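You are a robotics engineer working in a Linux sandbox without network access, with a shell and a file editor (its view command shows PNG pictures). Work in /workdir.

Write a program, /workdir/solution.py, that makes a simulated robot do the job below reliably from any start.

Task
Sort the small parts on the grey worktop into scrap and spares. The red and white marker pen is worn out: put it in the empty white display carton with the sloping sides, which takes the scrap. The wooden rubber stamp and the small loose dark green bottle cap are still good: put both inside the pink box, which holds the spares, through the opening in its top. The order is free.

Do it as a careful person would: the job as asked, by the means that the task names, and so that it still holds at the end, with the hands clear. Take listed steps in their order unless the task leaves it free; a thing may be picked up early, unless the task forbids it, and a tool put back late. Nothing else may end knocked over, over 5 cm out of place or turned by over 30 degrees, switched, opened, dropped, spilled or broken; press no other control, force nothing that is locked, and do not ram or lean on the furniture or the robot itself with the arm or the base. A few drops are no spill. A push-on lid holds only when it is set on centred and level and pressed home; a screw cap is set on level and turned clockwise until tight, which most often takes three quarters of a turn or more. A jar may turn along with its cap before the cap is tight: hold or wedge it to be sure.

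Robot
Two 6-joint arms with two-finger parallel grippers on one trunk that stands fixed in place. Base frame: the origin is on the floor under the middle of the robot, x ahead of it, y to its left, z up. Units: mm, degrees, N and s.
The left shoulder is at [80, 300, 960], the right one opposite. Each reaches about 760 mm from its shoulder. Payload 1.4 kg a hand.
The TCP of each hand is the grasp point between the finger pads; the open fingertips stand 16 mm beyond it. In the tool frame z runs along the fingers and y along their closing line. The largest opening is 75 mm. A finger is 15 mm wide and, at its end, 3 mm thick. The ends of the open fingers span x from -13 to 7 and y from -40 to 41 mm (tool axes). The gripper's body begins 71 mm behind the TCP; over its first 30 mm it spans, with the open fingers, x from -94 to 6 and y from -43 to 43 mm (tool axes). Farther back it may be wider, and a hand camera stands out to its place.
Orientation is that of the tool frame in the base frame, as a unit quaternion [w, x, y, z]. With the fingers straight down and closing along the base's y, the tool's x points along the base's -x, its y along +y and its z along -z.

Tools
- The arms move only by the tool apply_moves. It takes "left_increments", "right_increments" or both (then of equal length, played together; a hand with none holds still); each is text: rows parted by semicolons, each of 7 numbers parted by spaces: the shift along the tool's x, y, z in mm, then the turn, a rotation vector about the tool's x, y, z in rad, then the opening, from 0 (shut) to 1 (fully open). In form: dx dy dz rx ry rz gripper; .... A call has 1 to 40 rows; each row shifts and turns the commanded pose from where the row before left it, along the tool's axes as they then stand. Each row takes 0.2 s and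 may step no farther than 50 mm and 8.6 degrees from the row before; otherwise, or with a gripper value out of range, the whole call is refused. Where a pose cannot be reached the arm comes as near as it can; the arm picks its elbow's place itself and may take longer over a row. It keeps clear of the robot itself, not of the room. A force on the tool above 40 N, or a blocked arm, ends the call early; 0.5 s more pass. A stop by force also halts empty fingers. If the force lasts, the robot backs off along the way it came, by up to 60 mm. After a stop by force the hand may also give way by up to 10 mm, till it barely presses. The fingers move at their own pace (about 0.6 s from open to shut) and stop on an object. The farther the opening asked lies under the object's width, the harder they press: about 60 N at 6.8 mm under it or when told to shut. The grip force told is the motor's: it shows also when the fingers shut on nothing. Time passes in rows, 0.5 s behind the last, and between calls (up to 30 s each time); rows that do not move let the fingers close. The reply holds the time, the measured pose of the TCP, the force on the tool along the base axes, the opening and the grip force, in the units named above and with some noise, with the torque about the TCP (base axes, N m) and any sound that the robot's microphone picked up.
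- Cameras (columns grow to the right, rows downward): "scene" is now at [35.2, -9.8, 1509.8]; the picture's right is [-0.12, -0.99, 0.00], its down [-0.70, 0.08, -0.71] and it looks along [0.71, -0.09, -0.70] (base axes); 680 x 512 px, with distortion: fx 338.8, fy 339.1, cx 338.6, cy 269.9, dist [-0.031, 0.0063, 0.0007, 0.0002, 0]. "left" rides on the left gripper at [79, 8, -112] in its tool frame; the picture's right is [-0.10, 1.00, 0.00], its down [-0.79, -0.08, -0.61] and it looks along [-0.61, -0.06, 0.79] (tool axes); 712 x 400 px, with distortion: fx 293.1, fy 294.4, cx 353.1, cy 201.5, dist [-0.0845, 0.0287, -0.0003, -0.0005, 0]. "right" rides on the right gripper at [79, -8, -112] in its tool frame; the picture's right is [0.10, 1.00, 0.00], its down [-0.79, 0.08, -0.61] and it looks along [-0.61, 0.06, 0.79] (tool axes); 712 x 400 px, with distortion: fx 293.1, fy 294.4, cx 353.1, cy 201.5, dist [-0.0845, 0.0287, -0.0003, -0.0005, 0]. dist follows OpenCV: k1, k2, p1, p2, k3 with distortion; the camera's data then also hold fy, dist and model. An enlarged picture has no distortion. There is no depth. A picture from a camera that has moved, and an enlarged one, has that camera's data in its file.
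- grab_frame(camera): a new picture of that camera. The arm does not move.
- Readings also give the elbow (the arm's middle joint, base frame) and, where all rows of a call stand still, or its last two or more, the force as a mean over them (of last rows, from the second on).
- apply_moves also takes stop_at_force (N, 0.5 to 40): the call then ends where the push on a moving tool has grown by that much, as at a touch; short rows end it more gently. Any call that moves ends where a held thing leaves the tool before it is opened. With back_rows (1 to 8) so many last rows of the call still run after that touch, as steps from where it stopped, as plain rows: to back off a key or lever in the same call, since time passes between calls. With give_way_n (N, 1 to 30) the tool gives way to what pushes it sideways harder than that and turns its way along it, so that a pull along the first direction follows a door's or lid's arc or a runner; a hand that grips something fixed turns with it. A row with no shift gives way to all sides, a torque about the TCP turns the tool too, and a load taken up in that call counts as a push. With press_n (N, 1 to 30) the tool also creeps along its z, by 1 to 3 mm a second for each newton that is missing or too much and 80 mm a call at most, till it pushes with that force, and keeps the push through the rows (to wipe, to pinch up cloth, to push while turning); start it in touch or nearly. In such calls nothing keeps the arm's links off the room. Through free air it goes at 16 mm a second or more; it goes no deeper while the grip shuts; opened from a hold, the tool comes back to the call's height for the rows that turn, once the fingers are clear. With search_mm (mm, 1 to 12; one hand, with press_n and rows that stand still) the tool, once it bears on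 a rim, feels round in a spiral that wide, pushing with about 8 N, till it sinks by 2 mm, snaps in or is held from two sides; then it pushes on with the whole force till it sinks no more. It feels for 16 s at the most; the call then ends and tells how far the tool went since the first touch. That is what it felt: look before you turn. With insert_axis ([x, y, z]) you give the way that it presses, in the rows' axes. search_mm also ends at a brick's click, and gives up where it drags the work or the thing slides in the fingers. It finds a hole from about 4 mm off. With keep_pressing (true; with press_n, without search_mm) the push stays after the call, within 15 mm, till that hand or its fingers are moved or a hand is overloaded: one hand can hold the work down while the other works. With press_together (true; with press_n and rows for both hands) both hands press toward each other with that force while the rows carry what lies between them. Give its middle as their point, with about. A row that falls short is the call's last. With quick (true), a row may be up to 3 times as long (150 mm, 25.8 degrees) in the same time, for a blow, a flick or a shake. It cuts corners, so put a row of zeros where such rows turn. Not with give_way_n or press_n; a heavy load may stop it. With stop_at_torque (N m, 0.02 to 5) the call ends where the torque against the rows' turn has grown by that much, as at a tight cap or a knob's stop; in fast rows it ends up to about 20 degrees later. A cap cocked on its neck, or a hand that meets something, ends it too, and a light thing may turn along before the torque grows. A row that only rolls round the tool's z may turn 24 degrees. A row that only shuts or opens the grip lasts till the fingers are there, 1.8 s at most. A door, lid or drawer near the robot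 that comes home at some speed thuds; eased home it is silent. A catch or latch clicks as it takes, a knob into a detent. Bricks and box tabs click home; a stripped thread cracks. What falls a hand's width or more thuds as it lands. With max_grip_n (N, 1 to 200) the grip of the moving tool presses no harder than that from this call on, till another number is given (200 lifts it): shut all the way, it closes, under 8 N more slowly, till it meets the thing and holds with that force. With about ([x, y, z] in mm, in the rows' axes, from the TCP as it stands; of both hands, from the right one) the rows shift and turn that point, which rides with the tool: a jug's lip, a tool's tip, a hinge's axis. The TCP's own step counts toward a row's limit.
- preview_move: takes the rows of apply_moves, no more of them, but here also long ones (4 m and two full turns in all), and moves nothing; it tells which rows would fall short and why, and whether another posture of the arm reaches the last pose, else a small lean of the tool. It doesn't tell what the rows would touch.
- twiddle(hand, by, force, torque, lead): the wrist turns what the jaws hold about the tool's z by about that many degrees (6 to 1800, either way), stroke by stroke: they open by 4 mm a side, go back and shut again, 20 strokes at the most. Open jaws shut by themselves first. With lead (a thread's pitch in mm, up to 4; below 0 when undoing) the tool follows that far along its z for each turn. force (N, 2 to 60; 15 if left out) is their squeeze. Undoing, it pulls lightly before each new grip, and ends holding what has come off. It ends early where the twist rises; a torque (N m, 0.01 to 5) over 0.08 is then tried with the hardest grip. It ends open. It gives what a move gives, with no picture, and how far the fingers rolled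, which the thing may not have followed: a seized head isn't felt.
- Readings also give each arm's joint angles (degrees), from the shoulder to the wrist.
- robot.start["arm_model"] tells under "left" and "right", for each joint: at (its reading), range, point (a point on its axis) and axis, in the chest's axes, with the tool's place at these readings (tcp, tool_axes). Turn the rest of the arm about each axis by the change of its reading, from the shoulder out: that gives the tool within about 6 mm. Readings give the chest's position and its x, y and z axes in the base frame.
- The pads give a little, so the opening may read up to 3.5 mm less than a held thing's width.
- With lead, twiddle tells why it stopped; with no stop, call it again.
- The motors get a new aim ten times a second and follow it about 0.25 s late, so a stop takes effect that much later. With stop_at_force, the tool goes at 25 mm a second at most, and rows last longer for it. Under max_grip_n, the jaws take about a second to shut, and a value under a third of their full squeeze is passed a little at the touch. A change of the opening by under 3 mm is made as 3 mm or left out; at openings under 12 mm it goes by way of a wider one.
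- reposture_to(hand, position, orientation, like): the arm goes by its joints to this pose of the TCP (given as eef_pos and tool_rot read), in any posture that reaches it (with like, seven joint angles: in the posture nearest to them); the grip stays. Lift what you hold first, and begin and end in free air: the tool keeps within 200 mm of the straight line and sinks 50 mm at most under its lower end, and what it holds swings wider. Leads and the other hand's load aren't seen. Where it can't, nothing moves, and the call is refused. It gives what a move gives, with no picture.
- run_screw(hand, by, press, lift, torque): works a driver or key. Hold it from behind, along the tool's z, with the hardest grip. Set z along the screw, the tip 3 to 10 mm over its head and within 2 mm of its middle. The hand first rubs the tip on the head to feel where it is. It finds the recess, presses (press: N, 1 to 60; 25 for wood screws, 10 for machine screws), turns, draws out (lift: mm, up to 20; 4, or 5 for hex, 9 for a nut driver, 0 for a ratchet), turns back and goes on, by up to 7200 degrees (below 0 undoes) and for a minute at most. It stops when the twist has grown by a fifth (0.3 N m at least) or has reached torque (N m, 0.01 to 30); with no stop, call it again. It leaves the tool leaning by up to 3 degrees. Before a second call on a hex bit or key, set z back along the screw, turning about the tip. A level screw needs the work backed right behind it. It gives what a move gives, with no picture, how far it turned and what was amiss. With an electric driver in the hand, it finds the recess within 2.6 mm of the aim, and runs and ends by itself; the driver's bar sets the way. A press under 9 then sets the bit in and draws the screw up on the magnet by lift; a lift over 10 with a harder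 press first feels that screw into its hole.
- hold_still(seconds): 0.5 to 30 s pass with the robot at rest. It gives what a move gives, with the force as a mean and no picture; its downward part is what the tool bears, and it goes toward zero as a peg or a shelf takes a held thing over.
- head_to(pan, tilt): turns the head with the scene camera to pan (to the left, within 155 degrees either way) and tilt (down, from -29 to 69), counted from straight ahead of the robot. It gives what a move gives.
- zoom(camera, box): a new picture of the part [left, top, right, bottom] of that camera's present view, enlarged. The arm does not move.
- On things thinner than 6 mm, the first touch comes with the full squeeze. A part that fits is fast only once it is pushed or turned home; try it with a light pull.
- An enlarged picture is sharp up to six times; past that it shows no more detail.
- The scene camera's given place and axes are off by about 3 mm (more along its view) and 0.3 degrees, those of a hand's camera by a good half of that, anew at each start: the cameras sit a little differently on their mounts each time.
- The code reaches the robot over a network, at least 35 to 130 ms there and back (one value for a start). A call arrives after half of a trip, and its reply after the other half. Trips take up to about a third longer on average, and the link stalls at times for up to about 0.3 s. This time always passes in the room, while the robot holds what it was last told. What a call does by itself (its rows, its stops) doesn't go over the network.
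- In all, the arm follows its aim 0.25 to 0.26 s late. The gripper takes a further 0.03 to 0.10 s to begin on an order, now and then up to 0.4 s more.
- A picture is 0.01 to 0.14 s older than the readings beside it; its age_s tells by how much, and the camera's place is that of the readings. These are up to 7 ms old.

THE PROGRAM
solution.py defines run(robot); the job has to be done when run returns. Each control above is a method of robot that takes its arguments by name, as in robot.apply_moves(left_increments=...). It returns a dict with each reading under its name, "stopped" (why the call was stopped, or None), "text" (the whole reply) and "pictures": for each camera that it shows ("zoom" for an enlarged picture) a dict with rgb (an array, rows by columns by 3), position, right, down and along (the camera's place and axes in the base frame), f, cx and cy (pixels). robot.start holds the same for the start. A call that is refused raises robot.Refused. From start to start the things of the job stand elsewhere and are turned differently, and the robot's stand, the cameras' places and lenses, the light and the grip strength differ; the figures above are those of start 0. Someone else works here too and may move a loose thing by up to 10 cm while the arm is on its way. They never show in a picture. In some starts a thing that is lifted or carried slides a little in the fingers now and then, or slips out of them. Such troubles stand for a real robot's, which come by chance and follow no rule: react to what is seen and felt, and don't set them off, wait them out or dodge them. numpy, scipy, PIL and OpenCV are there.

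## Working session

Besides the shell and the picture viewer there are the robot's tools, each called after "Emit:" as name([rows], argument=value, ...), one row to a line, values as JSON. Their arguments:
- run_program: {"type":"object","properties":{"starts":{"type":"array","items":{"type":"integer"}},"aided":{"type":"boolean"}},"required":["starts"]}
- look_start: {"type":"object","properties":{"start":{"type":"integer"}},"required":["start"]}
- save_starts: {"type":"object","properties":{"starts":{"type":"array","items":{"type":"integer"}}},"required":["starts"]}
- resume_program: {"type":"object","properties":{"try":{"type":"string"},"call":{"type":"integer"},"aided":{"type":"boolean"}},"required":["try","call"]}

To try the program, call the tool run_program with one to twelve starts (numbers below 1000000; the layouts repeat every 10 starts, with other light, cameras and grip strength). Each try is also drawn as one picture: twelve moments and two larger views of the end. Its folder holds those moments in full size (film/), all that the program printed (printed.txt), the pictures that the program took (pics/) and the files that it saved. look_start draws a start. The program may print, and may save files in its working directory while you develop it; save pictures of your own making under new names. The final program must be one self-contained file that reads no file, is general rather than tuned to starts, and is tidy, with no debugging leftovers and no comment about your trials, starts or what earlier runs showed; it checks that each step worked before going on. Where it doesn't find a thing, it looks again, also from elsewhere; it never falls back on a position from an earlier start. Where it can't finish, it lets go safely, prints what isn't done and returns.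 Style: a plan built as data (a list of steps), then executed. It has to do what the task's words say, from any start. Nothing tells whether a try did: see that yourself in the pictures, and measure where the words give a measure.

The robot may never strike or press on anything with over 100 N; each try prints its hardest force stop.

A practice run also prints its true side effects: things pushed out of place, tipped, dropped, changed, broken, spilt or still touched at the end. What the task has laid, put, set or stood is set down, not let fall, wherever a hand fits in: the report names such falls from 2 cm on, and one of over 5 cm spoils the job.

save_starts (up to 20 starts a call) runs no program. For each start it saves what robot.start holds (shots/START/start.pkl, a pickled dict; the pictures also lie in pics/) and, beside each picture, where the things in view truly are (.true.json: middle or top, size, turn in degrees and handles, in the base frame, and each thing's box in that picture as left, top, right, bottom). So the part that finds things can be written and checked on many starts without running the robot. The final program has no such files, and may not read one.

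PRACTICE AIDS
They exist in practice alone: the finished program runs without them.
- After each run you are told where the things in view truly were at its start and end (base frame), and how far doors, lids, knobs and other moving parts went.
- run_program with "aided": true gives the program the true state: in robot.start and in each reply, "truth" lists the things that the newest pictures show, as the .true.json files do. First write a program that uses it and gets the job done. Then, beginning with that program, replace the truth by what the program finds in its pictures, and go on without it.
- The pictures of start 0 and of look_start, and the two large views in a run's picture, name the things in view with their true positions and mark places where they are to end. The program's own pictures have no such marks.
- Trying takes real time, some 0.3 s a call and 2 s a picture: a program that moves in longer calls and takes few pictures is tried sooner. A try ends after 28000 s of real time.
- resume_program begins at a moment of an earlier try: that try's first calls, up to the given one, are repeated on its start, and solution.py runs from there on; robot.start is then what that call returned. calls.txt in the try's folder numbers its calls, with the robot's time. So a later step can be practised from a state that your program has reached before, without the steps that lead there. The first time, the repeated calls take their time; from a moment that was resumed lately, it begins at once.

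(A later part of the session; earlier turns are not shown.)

```bash
cd /workdir && cat dev/p3_see.py dev/p4_arm.py
```

```text
# ---------------------------------------------------------------- pictures

def band(value, low, high, soft):
    return ramp(value, low - soft, low + soft) * ramp(value, high + soft, high - soft)


def sample(image, pixels):
    """The image at the given pixels (..., 2), interpolated; 0 outside it."""
    flat = pixels.reshape(-1, 2).astype(np.float32)
    padded = np.zeros((-(-max(len(flat), 1) // 512) * 512, 2), np.float32)
    padded[:len(flat)] = np.clip(flat, -9, 9999)
    values = cv2.remap(image, padded.reshape(-1, 512, 2), None, cv2.INTER_LINEAR)
    return values.reshape((-1,) + image.shape[2:])[:len(flat)].reshape(pixels.shape[:-1] + image.shape[2:])


class View:
    """A picture without distortion, with its camera's pose and its colours sorted into classes."""

    def __init__(self, picture, grey=None):
        self.focal = np.array([picture["f"], picture.get("fy", picture["f"])])
        self.centre = np.array([picture["cx"], picture["cy"]])
        rgb = picture["rgb"]
        if "dist" in picture:
            matrix = np.vstack([np.c_[np.diag(self.focal), self.centre], UP])
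            rgb = cv2.undistort(rgb, matrix, np.asarray(picture["dist"], float))
        self.rgb = rgb = rgb.astype(np.float32)
        self.leave_out(np.pad(np.zeros(np.subtract(rgb.shape[:2], 2), np.uint8), 1, constant_values=1))
        axes = np.column_stack([picture[key] for key in ("right", "down", "along")])
        self.pose = shift(*picture["position"])
        self.pose[:3, :3] = Rotation.from_matrix(axes).as_matrix()
        self.grey = self.worktop_grey() if grey is None else grey
        self.classes = self.colour_classes()
        mix = np.array([[0.33, 0.34, 0.33], [1.2, -1.2, 0.0], [0.0, -1.2, 1.2]], np.float32)
        self.tones = cv2.GaussianBlur(rgb * (80 / self.grey).astype(np.float32), (0, 0), 0.8) @ mix.T

    def leave_out(self, hidden):
        self.hidden, self.blurs = hidden, {}
        self.margin = cv2.distanceTransform(1 - hidden, cv2.DIST_L2, 3)

    def cover(self, solids, pose):
        """Leaves out the part of the picture that these pieces fill."""
        for solid in solids:
            pixels = np.clip(self.project(carry(pose, solid.points)), -9999, 9999).astype(np.int32)
            cv2.fillConvexPoly(self.hidden, cv2.convexHull(pixels), 1)
        self.leave_out(self.hidden)

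    def project(self, points, pose=None):
        local = carry(invert(self.pose if pose is None else pose), points)
        return self.centre + self.focal * local[..., :2] / np.maximum(local[..., 2:], 1.0)

    def shows(self, pixels, border=2):
        return sample(self.margin, pixels) > border

    def worktop_grey(self):
        """The worktop's colour here: the light and the camera's cast are judged by it."""
        x, y = grid(np.arange(430, 850, 7.0), np.arange(-350, 250, 7.0))
        pixels = self.project(np.c_[x, y, np.full(len(x), TOP)])
        colours = sample(cv2.blur(self.rgb, (5, 5)), pixels[self.shows(pixels)])
        if len(colours) < 200:
            colours = self.rgb[::5, ::5].reshape(-1, 3)
        logs = np.log(colours + 6)
        plain = (np.abs(logs[:, 0] - logs[:, 1] + 0.1) < 0.2) & (np.abs(logs[:, 2] - logs[:, 1] - 0.2) < 0.25)
        logs = logs[plain] if plain.sum() > 50 else logs
        logs = logs[logs.mean(1) >= np.percentile(logs.mean(1), 30)]
        return np.exp(np.median(logs - logs[:, 1:2], axis=0) + np.median(logs[:, 1]))

    def colour_classes(self):
        logs = np.log((cv2.GaussianBlur(self.rgb, (0, 0), 1.0) + 6) / self.grey)
        red, blue, light = logs[..., 0] - logs[..., 1], logs[..., 2] - logs[..., 1], logs.mean(2)
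        hue, depth = np.degrees(np.arctan2(blue, red)), np.hypot(red, blue)
        maps = {PINK: band(hue, 10, 50, 4) * ramp(depth, 0.3, 0.45),
                RED: band(hue, -28, 10, 4) * ramp(depth, 0.3, 0.45),
                WOOD: band(hue, -71, -30, 5) * ramp(depth, 0.2, 0.32),
                GREEN: band(hue, -165, -95, 7) * ramp(depth, 0.1, 0.22) * ramp(light, 0.1, -0.2),
                KHAKI: band(hue, -105, -50, 10) * band(depth, 0.09, 0.5, 0.04) * ramp(light, 0.3, 0.0),
                WHITE: ramp(light, -0.1, 0.35) * ramp(depth, 0.32, 0.2)}
        return [maps[colour].astype(np.float32) for colour in sorted(maps)]

    def blurred(self, sigma):
        """The colour classes and the edge tensor (xx, xy, yy), as seen with that much blur."""
        if sigma not in self.blurs:
            tones = cv2.GaussianBlur(self.tones, (0, 0), 0.8)
            dx, dy = (cv2.Sobel(tones, cv2.CV_32F, i, 1 - i) / 8 for i in (1, 0))
            tensor = np.dstack([(a * b).sum(2) for a, b in ((dx, dx), (dx, dy), (dy, dy))])
            power = tensor[..., :1] + tensor[..., 2:]
            shown = (self.margin > 2).astype(np.float32)
            tensor *= shown[..., None] / (power + 6 * np.median(power) + 4)
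            self.blurs[sigma] = ([shown * cv2.GaussianBlur(image, (0, 0), sigma) for image in self.classes],
                                 shown[..., None] * cv2.GaussianBlur(tensor, (0, 0), sigma) * (1 + sigma / 4))
        return self.blurs[sigma]


def screens_of(things, but):
    return [(shape.solids, pose) for shape, pose in things.items() if shape is not but]


class Marks:
    """The points of a thing that a camera at eye would see: coloured spots, edges, and a halo round it."""

    def __init__(self, shape, pose, eye, screens=(), spacing=None):
        own_eye = carry(invert(pose), eye[None])[0]
        self.colour = shape.colour
        facing = (unit(own_eye - shape.spots) * shape.normals).sum(1) > 0.25
        spots, colours = shape.spots[facing], shape.colours[facing]
        seen = ~shape.hides(own_eye, spots, -0.3)
        edges, directions = shape.edges(own_eye, spacing or shape.grain)
        side = unit(np.cross(directions, edges - own_eye)) * max(shape.grain / 2, 4)
        halo = np.vstack([edges + side, edges - side])
        halo = halo[~shape.hides(own_eye, own_eye + 2 * (halo - own_eye), 2.0)]
        spots, colours = carry(pose, spots[seen]), colours[seen]
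        edges, directions, halo = carry(pose, edges), directions @ pose[:3, :3].T, carry(pose, halo)
        self.whole = len(edges)
        open_to = [self.unscreened(points, eye, screens) for points in (spots, edges, halo)]
        self.spots, self.colours = spots[open_to[0]], colours[open_to[0]]
        self.edges, self.directions, self.halo = edges[open_to[1]], directions[open_to[1]], halo[open_to[2]]

    @staticmethod
    def unscreened(points, eye, screens):
        seen = np.ones(len(points), bool)
        for solids, pose in screens:
            local = carry(invert(pose), np.vstack([eye, points]))
            for solid in solids:
                seen &= ~solid.hides(local[0], local[1:], 1.0)
        return seen

    def normals(self, view, camera):
        step = view.project(self.edges + self.directions, camera) - view.project(self.edges, camera)
        return unit(step)[:, ::-1] * (1, -1)

    def colour_match(self, view, cameras, sigma):
        """How well the colours agree, up to 1, for each pose of the camera."""
        classes = view.blurred(sigma)[0]
        pixels = view.project(self.spots, cameras)
        shares = []
        for colour in np.unique(self.colours):
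            own = pixels[:, self.colours == colour]
            shares.append((sample(classes[colour], own).sum(1), view.shows(own).sum(1)))
        hits, counts = np.moveaxis(np.array(shares, float).reshape(-1, 2, len(cameras)), 1, 0)
        weights = np.sqrt(counts)
        inside = (hits / np.maximum(weights, 1)).sum(0) / np.maximum(weights.sum(0), 3)
        pixels = view.project(self.halo, cameras)
        return inside - sample(classes[self.colour], pixels).sum(1) / np.maximum(view.shows(pixels).sum(1), 5)

    def tint(self, view, camera):
        """The share of the spots that should have the thing's own colour and do; 1 if hardly any are in view."""
        pixels = view.project(self.spots[self.colours == self.colour], camera)
        pixels = pixels[view.shows(pixels)]
        return sample(view.classes[self.colour], pixels).mean() if len(pixels) >= 3 else 1.0

    def edge_match(self, view, cameras, sigma):
        """How well the edges agree, up to about 1, for each pose of the camera."""
        x, y = self.normals(view, cameras[len(cameras) // 2]).T
        pixels = view.project(self.edges, cameras)
        tensor = sample(view.blurred(sigma)[1], pixels)
        across = (tensor * np.c_[x * x, 2 * x * y, y * y]).sum(-1)
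        agreeing = 1.5 * across - 0.5 * (tensor[..., 0] + tensor[..., 2])
        return agreeing.sum(1) / np.maximum(view.shows(pixels).sum(1), 10)

    def match(self, view, cameras, sigma):
        return self.colour_match(view, cameras, sigma) + self.edge_match(view, cameras, sigma)

    def measure(self, view, camera, reach):
        """Finds the picture's edge next to each edge point: pixel, normal and weight."""
        pixels, normals = view.project(self.edges, camera), self.normals(view, camera)
        offsets = np.arange(-reach - 1.5, reach + 1.6, 0.5)
        places = pixels[:, None] + offsets[:, None] * normals[:, None]
        profile = np.mean([sample(view.tones, places + k * normals[:, None, ::-1] * (1, -1))
                           for k in (-1.5, 0, 1.5)], axis=0)
        slope = np.linalg.norm(profile[:, 2:] - profile[:, :-2], axis=2)
        before, here, after = slope[:, :-2], slope[:, 1:-1], slope[:, 2:]
        offsets = offsets[2:-2]
        merit = np.sqrt(here) * (here >= before) * (here > after) * np.exp(-0.5 * (offsets / (0.7 * reach)) ** 2)
        best = np.arange(len(pixels)), merit.argmax(1)
        bend = np.minimum(before[best] - 2 * here[best] + after[best], -1e-6)
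        offset = offsets[best[1]] + 0.25 * np.clip((before[best] - after[best]) / bend, -1, 1)
        weight = ramp(here[best], 1.2, 4.0) * (merit[best] > 0) * view.shows(pixels, reach + 3)
        return pixels + offset[:, None] * normals, normals, weight


@dataclass(eq=False)
class Freedom:
    """How far a pose may be changed to fit a picture: spreads for the six numbers of a nudge."""
    pose: np.ndarray
    spread: tuple
    pivot: np.ndarray = None
    step: np.ndarray = field(default_factory=lambda: np.zeros(6))

    def fitted(self, change=0.0):
        return nudge(self.pose[:3, 3] if self.pivot is None else self.pivot, self.step + change) @ self.pose


FIXED = (1e-4,) * 6


def on_level(slide, swing, height=1e-4):
    return slide, slide, height, 1e-4, 1e-4, swing


def fit_edges(view, camera, things, screens=(), reaches=(8, 5, 3, 2, 2)):
    """Moves the camera and the things (shape: Freedom) till their edges lie on the picture's.

    Gives, for each thing, the share of its edge points in view that were met, and their number."""
    freedoms = [camera] + list(things.values())
    probes = np.vstack([np.zeros(6), 0.01 * np.eye(6)])
    prior = np.concatenate([freedom.spread for freedom in freedoms]) ** -2.0
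    support = {}
    for reach in reaches:
        found = []
        for shape, freedom in things.items():
            others = [(other.solids, f.fitted()) for other, f in things.items() if other is not shape]
            marks = Marks(shape, freedom.fitted(), camera.fitted()[:3, 3], list(screens) + others, shape.grain / 3)
            in_view = view.shows(view.project(marks.edges, camera.fitted()), reach + 3).sum()
            found.append((carry(invert(freedom.fitted()), marks.edges), in_view,
                          *marks.measure(view, camera.fitted(), reach)))
        for _ in range(4):
            steps = np.concatenate([freedom.step for freedom in freedoms])
            matrix, vector = np.diag(prior), -prior * steps
            for k, ((shape, freedom), (points, in_view, pixels, normals, weight)) in enumerate(
                    zip(things.items(), found), 1):
                seen = np.concatenate([view.project(carry(freedom.fitted(), points), camera.fitted(probes)),
                                       view.project(carry(freedom.fitted(probes[1:]), points), camera.fitted())])
                misses = ((seen - pixels) * normals).sum(-1)
                slopes = (misses[1:] - misses[0]) / 0.01
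                trust = weight * np.maximum(1 - (misses[0] / (0.9 * reach)) ** 2, 0) ** 2 / reach ** 2
                columns = np.r_[0:6, 6 * k:6 * k + 6]
                matrix[np.ix_(columns, columns)] += (slopes * trust) @ slopes.T
                vector[columns] -= slopes @ (trust * misses[0])
                support[shape] = (weight * (np.abs(misses[0]) < 1.2)).sum() / max(in_view, 1), in_view
            for freedom, change in zip(freedoms, np.linalg.solve(matrix, vector).reshape(-1, 6)):
                freedom.step = freedom.step + change
    return support


def search(view, shape, rests, area, level, screens):
    """The likeliest poses of a thing that rests at the given height, as (match, pose), best first."""
    pitch, tile = shape.grain * 0.7 + 1, 110.0
    offsets = shift(*grid(*[np.arange(-tile / 2, tile / 2, pitch)] * 2))
    sigma = 2.0 if shape.grain < 10 else 4.0
    found = []
    for x, y in zip(*grid(*(np.arange(low + tile / 2, high + tile / 2, tile) for low, high in area))):
        around = np.c_[tuple(grid(*(c + np.arange(-70, 70, 4.0) for c in (x, y)), [level + shape.middle[2]]))]
        if sample(view.classes[shape.colour], view.project(around)).sum() < 4:
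            continue
        for rest, period in rests:
            for yaw in np.arange(0, period, 12):
                pose = shift(x, y, level) @ turn("z", yaw) @ rest
                marks = Marks(shape, pose, view.pose[:3, 3], screens, 1.5 * shape.grain)
                match = marks.match(view, invert(offsets) @ view.pose, sigma)
                found.append((match.max(), offsets[match.argmax()] @ pose))
    best = []
    for match, pose in sorted(found, key=lambda entry: -entry[0]):
        steps = [np.abs(difference(pose, other)) for _, other in best]
        if len(best) < 4 and all(step[:3].max() > 20 or step[3:].max() > 20 for step in steps):
            best.append((match, pose))
    return best


def settle(view, shape, pose, screens):
    """Fits a resting thing to a picture, starting near it. Gives how well it fits, up to 2, and its pose."""
    pivot = carry(pose, shape.middle[None])[0]
    scale = view.focal[0] / np.linalg.norm(pivot - view.pose[:3, 3])
    x, y, yaw = grid(np.arange(-6, 7, 2.0), np.arange(-6, 7, 2.0), np.arange(-9, 10, 3.0))
    motions = nudge(pivot, np.c_[x, y, 0 * x, 0 * x, 0 * x, yaw])
    match = Marks(shape, pose, view.pose[:3, 3], screens).match(view, invert(motions) @ view.pose, round(1 + scale))
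    freedom = Freedom(motions[match.argmax()] @ pose, on_level(10, 10), pivot)
    reaches = (6, 4, 3, 2, 2) if scale > 1 else (4, 2, 2)
    share, count = fit_edges(view, Freedom(view.pose, FIXED), {shape: freedom}, screens, reaches)[shape]
    marks = Marks(shape, freedom.fitted(), view.pose[:3, 3], screens)
    quality = share * min(count / 25, 1) + marks.colour_match(view, view.pose[None], 1)[0]
    return quality * ramp(marks.tint(view, view.pose), 0.0, 0.25), freedom.fitted()


def align(view, camera, things, rng, screens=()):
    """Brings a camera whose pose is only roughly known close enough for fit_edges."""
    spread = np.array(camera.spread, float)
    scatter = np.diag(spread ** 2) * 1.5
    for sigma, rounds in ((8, 4), (4, 3), (2, 3)):
        pose = camera.fitted()
        marks = [Marks(shape, place, pose[:3, 3], [*screens, *screens_of(things, shape)])
                 for shape, place in things.items()]
        for _ in range(rounds):
            changes = rng.multivariate_normal(np.zeros(6), scatter, 400)
            changes[200] = 0
            cameras = camera.fitted(changes)
            merit = -0.02 * (((camera.step + changes) / spread) ** 2).sum(1)
            for mark in marks:
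                in_view = view.shows(view.project(mark.edges, pose)).sum() / max(mark.whole, 1)
                if in_view > 0.15:
                    merit += min(2 * in_view, 1) * mark.match(view, cameras, sigma)
            best = changes[np.argsort(-merit)[:25]]
            camera.step = camera.step + best.mean(0)
            scatter = 0.25 * scatter + 1.1 * np.cov(best.T)


# ---------------------------------------------------------------- the arms

UPPER_ARM, FOREARM, WRIST = 264.0, np.array([245.0, 60.0]), 73.9
WRIST_TO_TCP = np.array([44.0, 0.0, 166.4])
JOINT_LOW = np.array([-120.0, -85.0, 2.0, -87.0, -72.0, -117.0])
JOINT_HIGH = np.array([120.0, 115.0, 170.0, 87.0, 72.0, 117.0])
STICKING = np.array([0.12, 0.45, 0.3, 0.3, 0.15, 0.15])  # how far a moving joint trails its aim, at the least
WIDEST = 75.0
MOST_ROWS = 40


def pointing(heading, tilt):
    """The tool with level jaws and its fingers tilted from straight down towards the heading."""
    return turn("z", heading) @ turn("y", 180.0 - np.asarray(tilt))


class Arm:
    """One arm. Its poses are those of the room as the cameras see it, not those of its readings."""

    def __init__(self, robot, side):
        self.robot, self.side = robot, side
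        start = robot.start
        axes = start["arm_model"][side]["point"]
        self.base = np.add(start["chest position"], (axes[0][0], axes[0][1], axes[1][2]))
        self.note(start)
        self.aim, self.opening = self.read, WIDEST
        self.mount = invert(self.read) @ View(start["pictures"][side]).pose  # the camera in the tool frame
        self.offset, self.twist = np.zeros(3), np.eye(4)                     # from the readings to the room
        self.doubt = 40       # mm by which a part of the hand may be elsewhere than thought
        self.grey = None      # the worktop's colour as the hand's camera sees it
        self.holding = None   # the held thing
        self.grip = None      # the pose of the tool in that thing's frame
        self.origin = None    # the pose from which that thing was taken
        self.mishaps = []     # poses of the tool in which the present step has gone wrong
        x, y, _ = self.base
        outward = np.sign(y)
        self.parked = shift(x + 160, y + 90 * outward, TOP + 150) @ pointing(30 * outward, 10)
        self.lookouts = [shift(x + 350, y - 180 * outward, TOP + 170) @ pointing(-10 * outward, 5),
                         shift(x + 470, y - 60 * outward, TOP + 150) @ pointing(-55 * outward, 5)]

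    def note(self, reply):
        self.read = shift(*reply[self.side + "_eef_pos"])
        self.read[:3, :3] = Rotation.from_quat(np.roll(reply[self.side + "_tool_rot"], -1)).as_matrix()
        self.width = reply[self.side + "_width"]

    @property
    def pose(self):
        return self.seen(self.read)

    def seen(self, read):
        return shift(*self.offset) @ read @ self.twist

    def as_read(self, pose):
        read = (pose.reshape(-1, 4) @ self.twist.T).reshape(pose.shape)
        read[..., :3, 3] -= self.offset
        return read

    def correct(self, true):
        """Takes in where the hand truly is."""
        self.offset, self.twist = true[:3, 3] - self.read[:3, 3], np.eye(4)
        self.twist[:3, :3] = self.read[:3, :3].T @ true[:3, :3]

    def forward(self, joints):
        swing, shoulder, elbow, pitch, yaw, roll = np.moveaxis(joints, -1, 0)
        return self.seen(shift(*self.base) @ turn("z", swing) @ shift(20) @ turn("y", shoulder)
                         @ shift(z=UPPER_ARM) @ turn("y", elbow - 90) @ shift(FOREARM[0], 0, FOREARM[1])
                         @ turn("y", pitch) @ shift(WRIST) @ turn("z", yaw) @ turn("x", roll) @ turn("y", 90)
                         @ shift(*WRIST_TO_TCP))

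    def inverse(self, pose):
        """The joint angles for poses, and the room that is left to the nearest limit, in degrees."""
        x, y, z, place = np.moveaxis(self.as_read(pose)[..., :3, :], (-1, -2), (0, 1))
        wrist = [place[i] - WRIST_TO_TCP[0] * x[i] - WRIST_TO_TCP[2] * z[i] - self.base[i] for i in range(3)]
        out = np.hypot(wrist[0], wrist[1])
        cos, sin = wrist[0] / out, wrist[1] / out
        pitch = np.arctan2(-z[2], cos * z[0] + sin * z[1])
        yaw = np.arcsin(np.clip(cos * z[1] - sin * z[0], -1, 1))
        roll = np.arctan2(cos * x[1] - sin * x[0], cos * y[1] - sin * y[0])
        out, high = out - 20 - WRIST * np.cos(pitch), wrist[2] + WRIST * np.sin(pitch)
        span, forearm = np.hypot(out, high), np.hypot(*FOREARM)
        bend = np.arccos(np.clip((span ** 2 - UPPER_ARM ** 2 - forearm ** 2) / (2 * UPPER_ARM * forearm), -1, 1))
        shoulder = np.arctan2(out, high) - np.arctan2(forearm * np.sin(bend), UPPER_ARM + forearm * np.cos(bend))
        elbow = bend + np.arctan2(FOREARM[1], FOREARM[0])
        joints = np.degrees(np.stack([np.arctan2(sin, cos), shoulder, elbow,
                                      pitch + np.pi / 2 - shoulder - elbow, yaw, roll], -1))
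        room = np.minimum(joints - JOINT_LOW, JOINT_HIGH - joints).min(-1)
        return joints, np.minimum(room, (UPPER_ARM + forearm - span) / 2 - 1)

    def within_reach(self, pose):
        """The pose, leaned outward and drawn back as little as it takes for the arm to get there."""
        lean, back = grid(np.arange(0, 61, 2.0), np.arange(0, 151, 6.0))
        out = unit(np.r_[pose[:2, 3] - self.base[:2], 0])
        poses = nudge(pose[:3, 3], np.c_[np.outer(-back, out), np.outer(lean, np.cross(out, UP))]) @ pose
        return poses[(lean + back + 40 * np.maximum(3 - self.inverse(poses)[1], 0)).argmin()]

    def climb(self, pose, rise):
        """The way from a pose straight up, as nearly as the arm can go it."""
        return [self.within_reach(shift(z=z) @ pose) for z in np.linspace(0, rise, int(rise / 15) + 2)]

    def swing(self, start, end):
        """The way between two poses along which all joints turn evenly."""
        return self.forward(np.linspace(self.inverse(start)[0], self.inverse(end)[0], 20))

    def send(self, aims, **options):
        """Plays the commanded poses as rows. Gives the reason if the robot stopped."""
        for first in range(0, len(aims), MOST_ROWS):
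            chain = [self.aim, *aims[first:first + MOST_ROWS]]
            steps = [difference(np.eye(4), invert(before) @ after) for before, after in zip(chain, chain[1:])]
            rows = [(*step[:3], *np.radians(step[3:]), self.opening / WIDEST) for step in steps]
            text = ";".join(" ".join(f"{value:.5f}" for value in row) for row in rows)
            reply = self.robot.apply_moves(**{self.side + "_increments": text}, **options)
            self.note(reply)
            self.aim = self.read if reply["stopped"] else chain[-1]
            if reply["stopped"]:
                return reply["stopped"]
        lag = np.abs(difference(self.read, self.aim))
        if lag[:3].max() > 20 or lag[3:].max() > 5:  # out of reach: the robot goes on from where it got to
            self.aim = self.read
        return None

    def follow(self, path, pace=24.0, keep_lag=False, **options):
        """Goes through the poses at that many mm a row, starting and ending gently.

        It goes more slowly where the tool turns, and where the soft joints of the arm must turn far."""
        aims = self.as_read(np.array(path))
        if keep_lag:
            lag = difference(self.read, self.aim)
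            aims = np.array([nudge(aim[:3, 3], lag) @ aim for aim in aims])
        aims = np.concatenate([self.aim[None], aims])
        steps = np.array([difference(before, after) for before, after in zip(aims, aims[1:])])
        bends = np.abs(np.diff(self.inverse(self.seen(aims))[0][:, :3], axis=0)).max(1)
        lengths = 1e-6 + np.max([np.linalg.norm(steps[:, :3], axis=1),
                                 4 * np.linalg.norm(steps[:, 3:], axis=1), 9 * bends], axis=0)
        ends = np.cumsum(lengths)
        count = int(ends[-1] / pace) + 1
        strides = np.minimum(np.minimum(np.arange(1, count + 3), np.arange(count + 2, 0, -1)), 3.0)
        places = np.minimum(np.cumsum(strides) / strides.sum() * ends[-1], ends[-1])
        rows = [nudge(aims[k, :3, 3], steps[k] * (1 - (ends[k] - place) / lengths[k])) @ aims[k]
                for place, k in zip(places, np.searchsorted(ends, places))]
        return self.send(rows + rows[-1:] * 2, **options)

    def inch(self, pose, **options):
        """A short move that makes up for the joints' sag and friction."""
        now, aimed, wanted = self.inverse(np.array([self.pose, self.seen(self.aim), pose]))[0]
        way = np.sign(wanted - now) * (np.abs(wanted - now) > 0.2)
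        lag = np.where((aimed - now) * way < STICKING * np.abs(way), STICKING * way, aimed - now)
        return self.follow([self.forward(wanted + lag)], pace=8, **options)

    def rest(self):
        """Lets the soft links catch up with the motors."""
        self.note(self.robot.hold_still(seconds=0.8))

    def set_jaws(self, opening, **options):
        self.opening = opening
        self.send([self.aim] * (2 if opening else 6), **options)
```

```bash
cd /workdir && cat dev/p5_plan.py
```

```text
# ---------------------------------------------------------------- room for the hand

def hand_points(opening):
    """Points on the hand: those of the fingers' ends, and those of all the rest."""
    ends, rest = [], []
    heights, backs, thicknesses = np.array(FINGER, float)[::-1].T
    for z in (16, 12, 8, 4, 0, -5, -10, -15, -20, -25, -30, -40, -50, -60, -75):
        back, thick = np.interp(z, heights, backs), np.interp(z, heights, thicknesses)
        (ends if z >= -30 else rest).extend(
            (x, side * (opening / 2 + y), z) for x in (7, back) for y in (0, thick) for side in (-1, 1))
    rest += itertools.product((6,), np.linspace(-43, 43, 7), (-60, -80, -101))
    rest += itertools.product((-25, -60, -94), (-43, 0, 43), (-60, -101))
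    rest += itertools.product(np.arange(-10, 75, 10), (-12, 12), (-116,))
    rest += [(x, y, z) for x, z in ((69, -122), (78, -113), (88, -104), (95, -111), (102, -119), (84, -138))
             for y in (-20, 0, 20)]
    rest += [(55 * np.cos(a) - 44, 55 * np.sin(a), z) for a in np.arange(10) * np.pi / 5 for z in (-150, -210)]
    return np.array(ends, float), np.array(rest, float)


# Grades of clearance, from tight to ample: sideways and upward room in mm for the fingers'
# ends and a held thing, the same for the rest of the hand, and what making do with it costs.
GRADES = [((2, 0.5), (6, 4), 14.0), ((4, 1), (10, 7), 5.0), ((6, 1), (14, 11), 2.0), ((10, 1), (22, 16), 0.0)]
CELL, CORNER, CELLS = 2.0, np.array([100.0, -700.0]), (450, 700)


class Ground:
    """The part of the worktop on which the things of the job have been seen. Other things may stand beyond it."""

    def __init__(self):
        self.sightings = []
        self.unknown = np.zeros(CELLS, bool)
        self.spots = np.empty((0, 2))  # places where a thing may be set down for a while

    def extend(self, things):
        self.sightings += things.items()
        if not self.sightings:
            return
        corners = np.vstack([carry(pose, shape.corners) for shape, pose in self.sightings])
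        (near, right, _), (far, left, _) = corners.min(0) - (20, 200, 0), corners.max(0) + (20, 120, 0)
        x, y = (CORNER[k] + CELL * index for k, index in enumerate(np.indices(CELLS)))
        self.unknown = (x > far) | ((x > near) & ((y < right) | (y > left)))
        middles = np.array([pose[:2, 3] for _, pose in self.sightings])
        hull = ConvexHull(np.vstack([middles + step for step in ((15, 0), (0, 15), (-15, 0), (0, -15))])).equations
        spots = np.column_stack(grid(*(np.arange(*span, 10.0) for span in WORK_AREA)))
        self.spots = spots[(spots @ hull[:, :2].T + hull[:, 2]).max(1) < 2]


class Terrain:
    """The heights of the things on the worktop. What clears them can also leave straight upward."""

    def __init__(self, things, ground):
        self.heights, self.unknown, self.widenings = np.full(CELLS, TOP, np.float32), ground.unknown, {}
        for shape, pose in things.items():
            points = carry(pose, shape.skin)
            np.maximum.at(self.heights.reshape(-1), self.cells(points[:, 0], points[:, 1]), points[:, 2])

    @staticmethod
    def cells(x, y):
        row, column = (np.clip(((value - CORNER[k]) / CELL + 0.5).astype(np.int32), 0, CELLS[k] - 1)
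                       for k, value in enumerate((x, y)))
        return row * CELLS[1] + column

    def widened(self, margin):
        if margin not in self.widenings:
            reach = np.arange(-(margin // CELL), margin // CELL + 1) * CELL
            disc = (np.hypot(*np.meshgrid(reach, reach)) <= margin + 0.9).astype(np.uint8)
            self.widenings[margin] = np.where(self.unknown, TOP + 200, cv2.dilate(self.heights, disc)).reshape(-1)
        return self.widenings[margin]

    def lifts(self, poses, points, margins):
        """For each (sideways, upward) margin: how far each pose must rise for the points to keep it."""
        points = np.c_[points, np.ones(len(points))].T.astype(np.float32)
        poses = np.reshape(poses, (-1, 4, 4)).astype(np.float32)
        lifts = np.zeros((len(margins), len(poses)))
        for first in range(0, len(poses), 1000):
            x, y, z = (poses[first:first + 1000, k] @ points for k in range(3))
            cells = self.cells(x, y)
            for k, (sideways, upward) in enumerate(margins):
                lifts[k, first:first + 1000] = (self.widened(sideways)[cells] - z).max(1) + upward
        return lifts

    def hand_lifts(self, tools, opening):
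        """For each grade of clearance: how far each pose of the hand must rise."""
        return np.maximum(*(self.lifts(tools, points, [grade[k] for grade in GRADES])
                            for k, points in enumerate(hand_points(opening))))


# ---------------------------------------------------------------- ways to hold and to set down

@dataclass(eq=False)
class Part:
    """A thing to be put away, and the ways to hold it."""
    shape: Shape
    home: Shape
    width: float        # between the pads when it is held
    squeeze: float      # N
    open_to_take: float
    open_to_leave: float
    grips: np.ndarray   # poses of the tool in the thing's frame
    costs: np.ndarray   # of each grip
    twins: np.ndarray   # the motions that leave the thing as it is


def pen_part():
    place, tilt, flip, depth = grid([-40, -22, -8, 7, 36], np.arange(-30, 56, 5.0), [0, 180], [7.0, 5.0])
    grips = shift(place) @ pointing(flip, tilt)
    tips = carry(grips, np.array([(7.0, 0, 16), (-8.0, 0, 16)]))[..., 2].min(1)
    grips = shift(z=-tips - depth) @ grips @ shift(2)
    over_clip = place > 12
    costs = (place / 22.0) ** 2 + 3 * over_clip + 1.5 * (7 - depth) + (tilt / 35) ** 2
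    return Part(PEN, CARTON, 17, 30, 44, 31, grips, costs, turn("x", np.arange(-15, 16, 7.5)))


def cap_part():
    height, tilt, depth = grid([14.0, 19.0, 22.0], np.arange(-60, 151, 5.0), [5.0, 8.0])
    grips = shift(z=height) @ pointing(0, tilt) @ shift(1, 0, -depth)
    costs = ((height - 17) / 4) ** 2 + (depth - 5) / 2
    spins = turn("z", np.arange(0, 360, 7.5))
    return Part(CAP, BOX, 24, 15, 50, 30, grips, costs, np.concatenate([spins, shift(z=28) @ turn("x", 180) @ spins]))


def stamp_part():
    yaw, tilt, roll, depth = grid(np.arange(0, 360, 10.0), np.r_[-30:40:10, 40:70:5, 70:130:10], [-15, 0, 15], [3, 7])
    grips = shift(z=61) @ pointing(yaw, tilt) @ turn("z", roll) @ shift((9 - depth) / 2, 0, -depth)
    return Part(STAMP, BOX, 32, 30, 62, 45, grips, np.abs(roll) / 6 + (depth - 3) / 3, np.eye(4)[None])


PARTS = {part.shape: part for part in (pen_part(), cap_part(), stamp_part())}
SLOT_MIDDLE = sum(SLOT) / 2
FLOORS = {BOX: 4.0, CARTON: 3.0}


def laid(shape, frames, attitudes, level):
    """The thing in each attitude, with its middle over its frame's origin and its lowest point at that level."""
    settled = np.array([shape.settled(attitude) for attitude in attitudes])
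    return (shift(z=level) @ frames[:, None] @ settled).reshape(-1, 4, 4)


def berths(shape, end):
    """Poses in which to let a thing go, in its container's frame, and their costs.

    The cap and the stamp share the opening of the box: end tells which end of it is meant."""
    if shape is PEN:
        x, y, yaw = grid([-24, -12, 0, 12, 24], [-20, -10, 0, 10], np.r_[54:127:6, 234:307:6])
        pitch, roll = grid([-16, -8, 0, 8, 16], [-30, -15, 0, 15, 30])
        attitudes, costs = turn("y", pitch) @ turn("x", roll), np.abs(pitch) / 2.5 + np.abs(roll) / 20
    elif shape is CAP:
        x, y, yaw = grid(SLOT_MIDDLE + np.arange(-10, 11, 2), end * np.array([24, 31, 38]), np.arange(0, 360, 7.5))
        pitch, roll = grid([-8, 0, 8, 16], [-12, 0, 12])
        attitudes, costs = turn("y", -pitch) @ turn("x", roll), (pitch ** 2 + roll ** 2) / 50
    else:
        x, y, yaw = grid([SLOT_MIDDLE], end * np.array([17, 20, 23]), [80, 90, 100, 260, 270, 280])
        pitch, roll = grid([-10, 0, 10], [-10, 0, 10])
        attitudes, costs = turn("y", pitch) @ turn("x", roll), np.hypot(pitch, roll) / 2.5
    poses = laid(shape, shift(x, y) @ turn("z", yaw), attitudes, FLOORS[PARTS[shape].home])
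    costs = np.tile(costs, len(x))
    if shape is PEN:
        to_front_lip = carry(poses, shape.corners)[..., 1].min(1) - CARTON.corners[:, 1].min()
        costs += 12 * ramp(to_front_lip, 18, 4) ** 2
    return poses, costs


def stopovers(shape, spots, lying):
    """Poses in which to let a thing go on the worktop, their costs, and the poses it then settles in."""
    step = {PEN: 20, CAP: 10, STAMP: 30}[shape]
    spot, yaw = grid(np.arange(len(spots)), np.arange(0, 180 if shape is STAMP and not lying else 360, step))
    frames = shift(*spots[spot].T) @ turn("z", yaw)
    upright = shape.rests[0][0]
    ways = [(upright, upright, 0.0)]
    if lying and shape is STAMP:
        ways += [(turn("x", tilt), upright, 4.0) for tilt in (-18, 18)] + [(shape.rests[1][0],) * 2 + (0.0,)]
    released, settled, costs = zip(*ways)
    return laid(shape, frames, released, TOP), np.tile(costs, len(frames)), laid(shape, frames, settled, TOP)


def combined(poses, grips):
    """Every pose with every grip: (poses, grips, 4, 4)."""
    product = poses.reshape(-1, 4).astype(np.float32) @ np.hstack(grips).astype(np.float32)
    return product.reshape(len(poses), 4, len(grips), 4).swapaxes(1, 2)


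def posture_costs(arm, tools, rise):
    """The cost of the arm's postures at the poses and that far above them; infinite where out of reach."""
    joints, room = arm.inverse(tools)
    above = tools.copy()
    above[..., 2, 3] += rise
    room = np.minimum(room, arm.inverse(above)[1] + 3)
    costs = 12 * ramp(room, 14, 0) ** 2 + (joints[..., 4] / 50) ** 2 + (joints[..., 5] / 90) ** 2
    for mishap in arm.mishaps[1:]:  # one mishap may be chance
        costs += 5 * ramp(np.linalg.norm(tools[..., :3, :3] - mishap[:3, :3], axis=(-2, -1)), 0.5, 0.1)
    return np.where(room > 3, costs, np.inf)


def in_reach(arm, tools):
    near = (tools[..., 2, 2] < -0.2) & (np.abs(tools[..., 2, 1]) < 0.55)
    near[near] = arm.inverse(tools[near])[1] > 3
    return near


def taking_costs(arm, part, terrain, poses, grips):
    """The cost of taking the thing at each pose with each grip."""
    tools = combined(poses, grips)
    costs = np.full(tools.shape[:2], np.inf)
    able = in_reach(arm, tools)
    fits = terrain.hand_lifts(tools[able], part.open_to_take) <= 0.1
    clearance = np.where(fits, np.array([[grade[2]] for grade in GRADES]), np.inf).min(0)
    costs[able] = clearance + posture_costs(arm, tools[able], 45)
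    return costs


def leaving_costs(arm, part, terrain, poses, grips, rise):
    """The cost of letting the thing go at each pose with each grip, and how far above the pose that must be."""
    own = terrain.lifts(poses, part.shape.hull, [(grade[0][0], -2.0) for grade in GRADES])
    usable = own[0] < 40
    costs, drops = np.full((2, len(poses), len(grips)), np.inf)
    if usable.any():
        tools = combined(poses[usable], grips)
        able = in_reach(arm, tools)
        where = np.flatnonzero(usable)[np.nonzero(able)[0]], np.nonzero(able)[1]
        tools = tools[able]
        lifts = np.maximum(terrain.hand_lifts(tools, part.open_to_leave - 6), 0)
        each = 0.35 * lifts + 2.5 * np.maximum(lifts - 14, 0) + np.array([[grade[2]] for grade in GRADES])
        each[(lifts > 40) | (own[:, where[0]] > lifts)] = np.inf
        drops[where] = lifts[each.argmin(0), np.arange(len(tools))]
        tools[:, 2, 3] += drops[where]
        costs[where] = each.min(0) + posture_costs(arm, tools, np.maximum(rise - drops[where], 20))
    return costs, drops


# ---------------------------------------------------------------- the plan

STOPOVER_COST = 16.0
DEAD_END_COST = 200.0   # of a place on the worktop from which no way leads on
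CAP_FIRST_COST = 12.0   # the cap may roll to where the stamp is to stand


@dataclass
class Step:
    """Take a thing with one hand and set it down: in its container, or on the worktop on its way there."""
    shape: Shape
    side: str
    container: Shape     # None for the worktop
    end: int             # of the box's opening
    grasp: np.ndarray    # pose of the tool, in the frame of the thing as it lies
    goal: np.ndarray     # pose in which the thing is let go
    cost: float


class Planner:
    """Chooses hands, grips and places by their costs, for the things as they lie.

    With a holder, the plan begins with the thing that this arm holds already."""

    def __init__(self, arms, things, ground, holder=None):
        self.arms, self.things, self.ground, self.holder, self.terrains = arms, dict(things), ground, holder, {}
        if holder:
            self.things[holder.holding] = holder.origin

    def moved(self, shape, pose):
        return Planner(self.arms, {**self.things, shape: pose}, self.ground)

    def terrain(self, without=None):
        if without not in self.terrains:
            things = {shape: pose for shape, pose in self.things.items() if shape is not without}
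            self.terrains[without] = Terrain(things, self.ground)
        return self.terrains[without]

    def taking(self, arm, part):
        """The grips on a thing, the least cost of taking it with each, and the grasp that has it."""
        if self.holder:
            return self.holder.grip[None], np.array([0.0 if arm is self.holder else np.inf]), self.holder.grip[None]
        costs = taking_costs(arm, part, self.terrain(), self.things[part.shape] @ part.twins, part.grips)
        return part.grips, costs.min(0) + part.costs, part.twins[costs.argmin(0)] @ part.grips

    def leaving(self, arm, part, grips, goals, goal_costs, rise):
        """For each grip: the least cost of setting the thing down, and the goal that has it."""
        best = []
        for some in np.array_split(grips, len(grips) * len(goals) // 300000 + 1):
            costs = leaving_costs(arm, part, self.terrain(part.shape), goals, some, rise)[0] + goal_costs[:, None]
            best.append((costs.min(0), goals[costs.argmin(0)]))
        return tuple(map(np.concatenate, zip(*best)))

    def berths(self, part, end):
        poses, costs = berths(part.shape, end)
        return self.things[part.home] @ poses, costs, 65 if part.home is BOX else 45

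    def transfer(self, arm, part, container, end, goals):
        """The best step from where the thing lies to one of the goals; None if there is none."""
        grips, costs, grasps = self.taking(arm, part)
        able = np.flatnonzero(costs < min(costs.min() + 14, 1e9))
        if not len(able):
            return None
        more, poses = self.leaving(arm, part, grips[able], *goals)
        k = (costs[able] + more).argmin()
        cost = costs[able[k]] + more[k]
        return cheapest([Step(part.shape, arm.side, container, end, grasps[able[k]], poses[k], cost)])

    def goals(self, step):
        """The poses that would do for a step's goal, their costs, and the room needed above them."""
        if step.container:
            return self.berths(PARTS[step.shape], step.end)
        changes = np.column_stack(grid([0], [0], [0], [-4, 0, 4], [-4, 0, 4], [-10, 0, 10]))
        poses = nudge(middle_of(step.shape, step.goal), changes) @ step.goal
        poses[:, 2, 3] += TOP - carry(poses, step.shape.corners)[..., 2].min(1)
        return poses, np.abs(changes) @ [0, 0, 0, 1, 1, 0.3], 45

    def renew(self, arm, step):
        """The step with the grasp that is best now."""
        return self.transfer(arm, PARTS[step.shape], step.container, step.end, self.goals(step))

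    def release(self, arm, step, steady):
        """The best pose of the tool for letting go of the held thing; None if there is none.

        steady is the cost of each mm and each degree by which the hand would have to change its place."""
        poses, costs, rise = self.goals(step)
        more, drops = leaving_costs(arm, PARTS[arm.holding], self.terrain(), poses, arm.grip[None], rise)
        changes = poses @ arm.grip - arm.pose
        costs = costs + more[:, 0] + steady * (np.linalg.norm(changes[:, :2, 3], axis=1)
                                               + 40 * np.linalg.norm(changes[:, :3, :3], axis=(1, 2)))
        k = costs.argmin()
        return shift(z=drops[k, 0]) @ poses[k] @ arm.grip if np.isfinite(costs[k]) else None

    def free_spots(self, shape):
        """A few places on the worktop where the thing has room to stand for a while."""
        angle, radius = grid(np.arange(16) * np.pi / 8, (shape.radius + 18) * np.array([0.5, 1.0]))
        ring = np.c_[radius * np.cos(angle), radius * np.sin(angle), np.full(len(angle), TOP)]
        free = self.terrain(shape).lifts(shift(*self.ground.spots.T), ring, [(10, 0)])[0] < 0.5
        spots = [self.things[shape][:2, 3]]
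        for spot in sorted(self.ground.spots[free], key=self.farthest_reach):
            if len(spots) < (15 if shape is CAP else 7) and all(np.hypot(*spot - other) > 45 for other in spots[1:]):
                spots.append(spot)
        return np.array(spots)

    def farthest_reach(self, spot):
        return max(np.hypot(*spot - arm.base[:2]) for arm in self.arms)

    def stops(self, part, end):
        """Poses on the worktop as goals for a thing, with the costs of taking it on from there to its container."""
        shape, terrain = part.shape, self.terrain(part.shape)
        goals, goal_costs, settled = stopovers(shape, self.free_spots(shape), self.things[shape][2, 2] < 0.9)
        tables = []
        for arm in self.arms if part.home in self.things else ():
            take = taking_costs(arm, part, terrain, settled, part.grips) + part.costs
            useful = np.flatnonzero(take.min(0) < 14)
            if len(useful):
                leave = leaving_costs(arm, part, terrain, goals, part.grips[useful], 45)[0] + goal_costs[:, None]
                finish = self.leaving(arm, part, part.grips[useful], *self.berths(part, end))[0]
                tables.append((take[:, useful], leave, finish))
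        onward = np.full(len(goals), DEAD_END_COST)
        for _ in range(2):
            for take, leave, finish in tables:
                further = (leave + onward[:, None]).min(0) + STOPOVER_COST
                onward = np.minimum(onward, (take + np.minimum(finish, further)).min(1))
        return goals, goal_costs + onward + STOPOVER_COST, 45

    def way(self, shape, end, stops=2):
        """The steps that take one thing to its container, with so many stops at most; None if there are none."""
        part = PARTS[shape]
        step = cheapest(self.transfer(arm, part, part.home, end, self.berths(part, end)) for arm in self.arms)
        if stops and (step is None or step.cost > STOPOVER_COST + 10):
            goals = self.stops(part, end)
            step = cheapest([step] + [self.transfer(arm, part, None, end, goals) for arm in self.arms])
        if step is None or step.container:
            return step and [step]
        onward = self.moved(shape, come_to_rest(shape, step.goal)).way(shape, end, stops - 1)
        return onward and [step] + onward

    def set_aside(self):
        """The step that sets the held thing down on the worktop; None if there is none."""
        part = PARTS[self.holder.holding]
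        return cheapest(self.transfer(self.holder, part, None, end, self.stops(part, end))
                        for end in self.ends(part.shape))

    def ends(self, shape):
        """The ends of the box's opening that a thing may take."""
        if shape is PEN:
            return [0]
        other = STAMP if shape is CAP else CAP
        if is_home(other, self.things):
            return [-1 if middle_of(other, invert(self.things[BOX]) @ self.things[other])[1] > 0 else 1]
        return [-1, 1]

    def plan(self, shapes):
        """The steps that put away as many of these things as can be, in the easiest order."""
        queue, least = [(0.0, [], self, tuple(shapes))], {}
        while True:
            queue.sort(key=lambda entry: entry[0] + sum(least.get(shape, 0) for shape in entry[3]))
            cost, steps, planner, left = queue.pop(0)
            if not left:
                return steps
            queue.append((cost + 1000 * len(left), steps, planner, ()))
            for shape in [planner.holder.holding] if planner.holder else left:
                for end in planner.ends(shape):
                    way = planner.way(shape, end)
                    if way:
                        least[shape] = min(least.get(shape, np.inf), way[0].cost + 2)
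                        after = planner.moved(shape, come_to_rest(shape, way[-1].goal, PARTS[shape].home))
                        more = way[0].cost + CAP_FIRST_COST * (shape is CAP and STAMP in left)
                        queue.append((cost + more, steps + way, after, tuple(s for s in left if s is not shape)))


def cheapest(steps):
    return min((step for step in steps if step and step.cost < np.inf), key=lambda step: step.cost, default=None)


def come_to_rest(shape, pose, container=None):
    """Where a thing will lie that is let go in that pose, over the worktop or in a container."""
    upright = shape.rests[0][0]
    frame = pose @ invert(upright)
    if frame[2, 2] > 0.8:
        yaw = np.degrees(np.arctan2(frame[1, 0] - frame[0, 1], frame[0, 0] + frame[1, 1]))
        pose = shift(*frame[:3, 3]) @ turn("z", yaw) @ upright
    return shift(z=TOP + FLOORS.get(container, 0) - carry(pose, shape.corners)[:, 2].min()) @ pose


def middle_of(shape, pose):
    return carry(pose, shape.middle[None])[0]


def lies_at(shape, pose, things):
    return shape in things and np.linalg.norm(middle_of(shape, things[shape]) - middle_of(shape, pose)) < 15


def lies_over(points, container, pose):
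    """Whether all the points are within the container's outline, seen from above."""
    return (np.abs(carry(invert(pose), points)[:, :2]) < container.corners[:, :2].max(0) + 6).all()


def is_home(shape, things):
    """Whether the thing rests on the floor of its container."""
    if shape not in PARTS or shape not in things or PARTS[shape].home not in things:
        return False
    home, corners = PARTS[shape].home, carry(things[shape], shape.corners)
    return lies_over(corners, home, things[home]) and corners[:, 2].min() < TOP + 15
```

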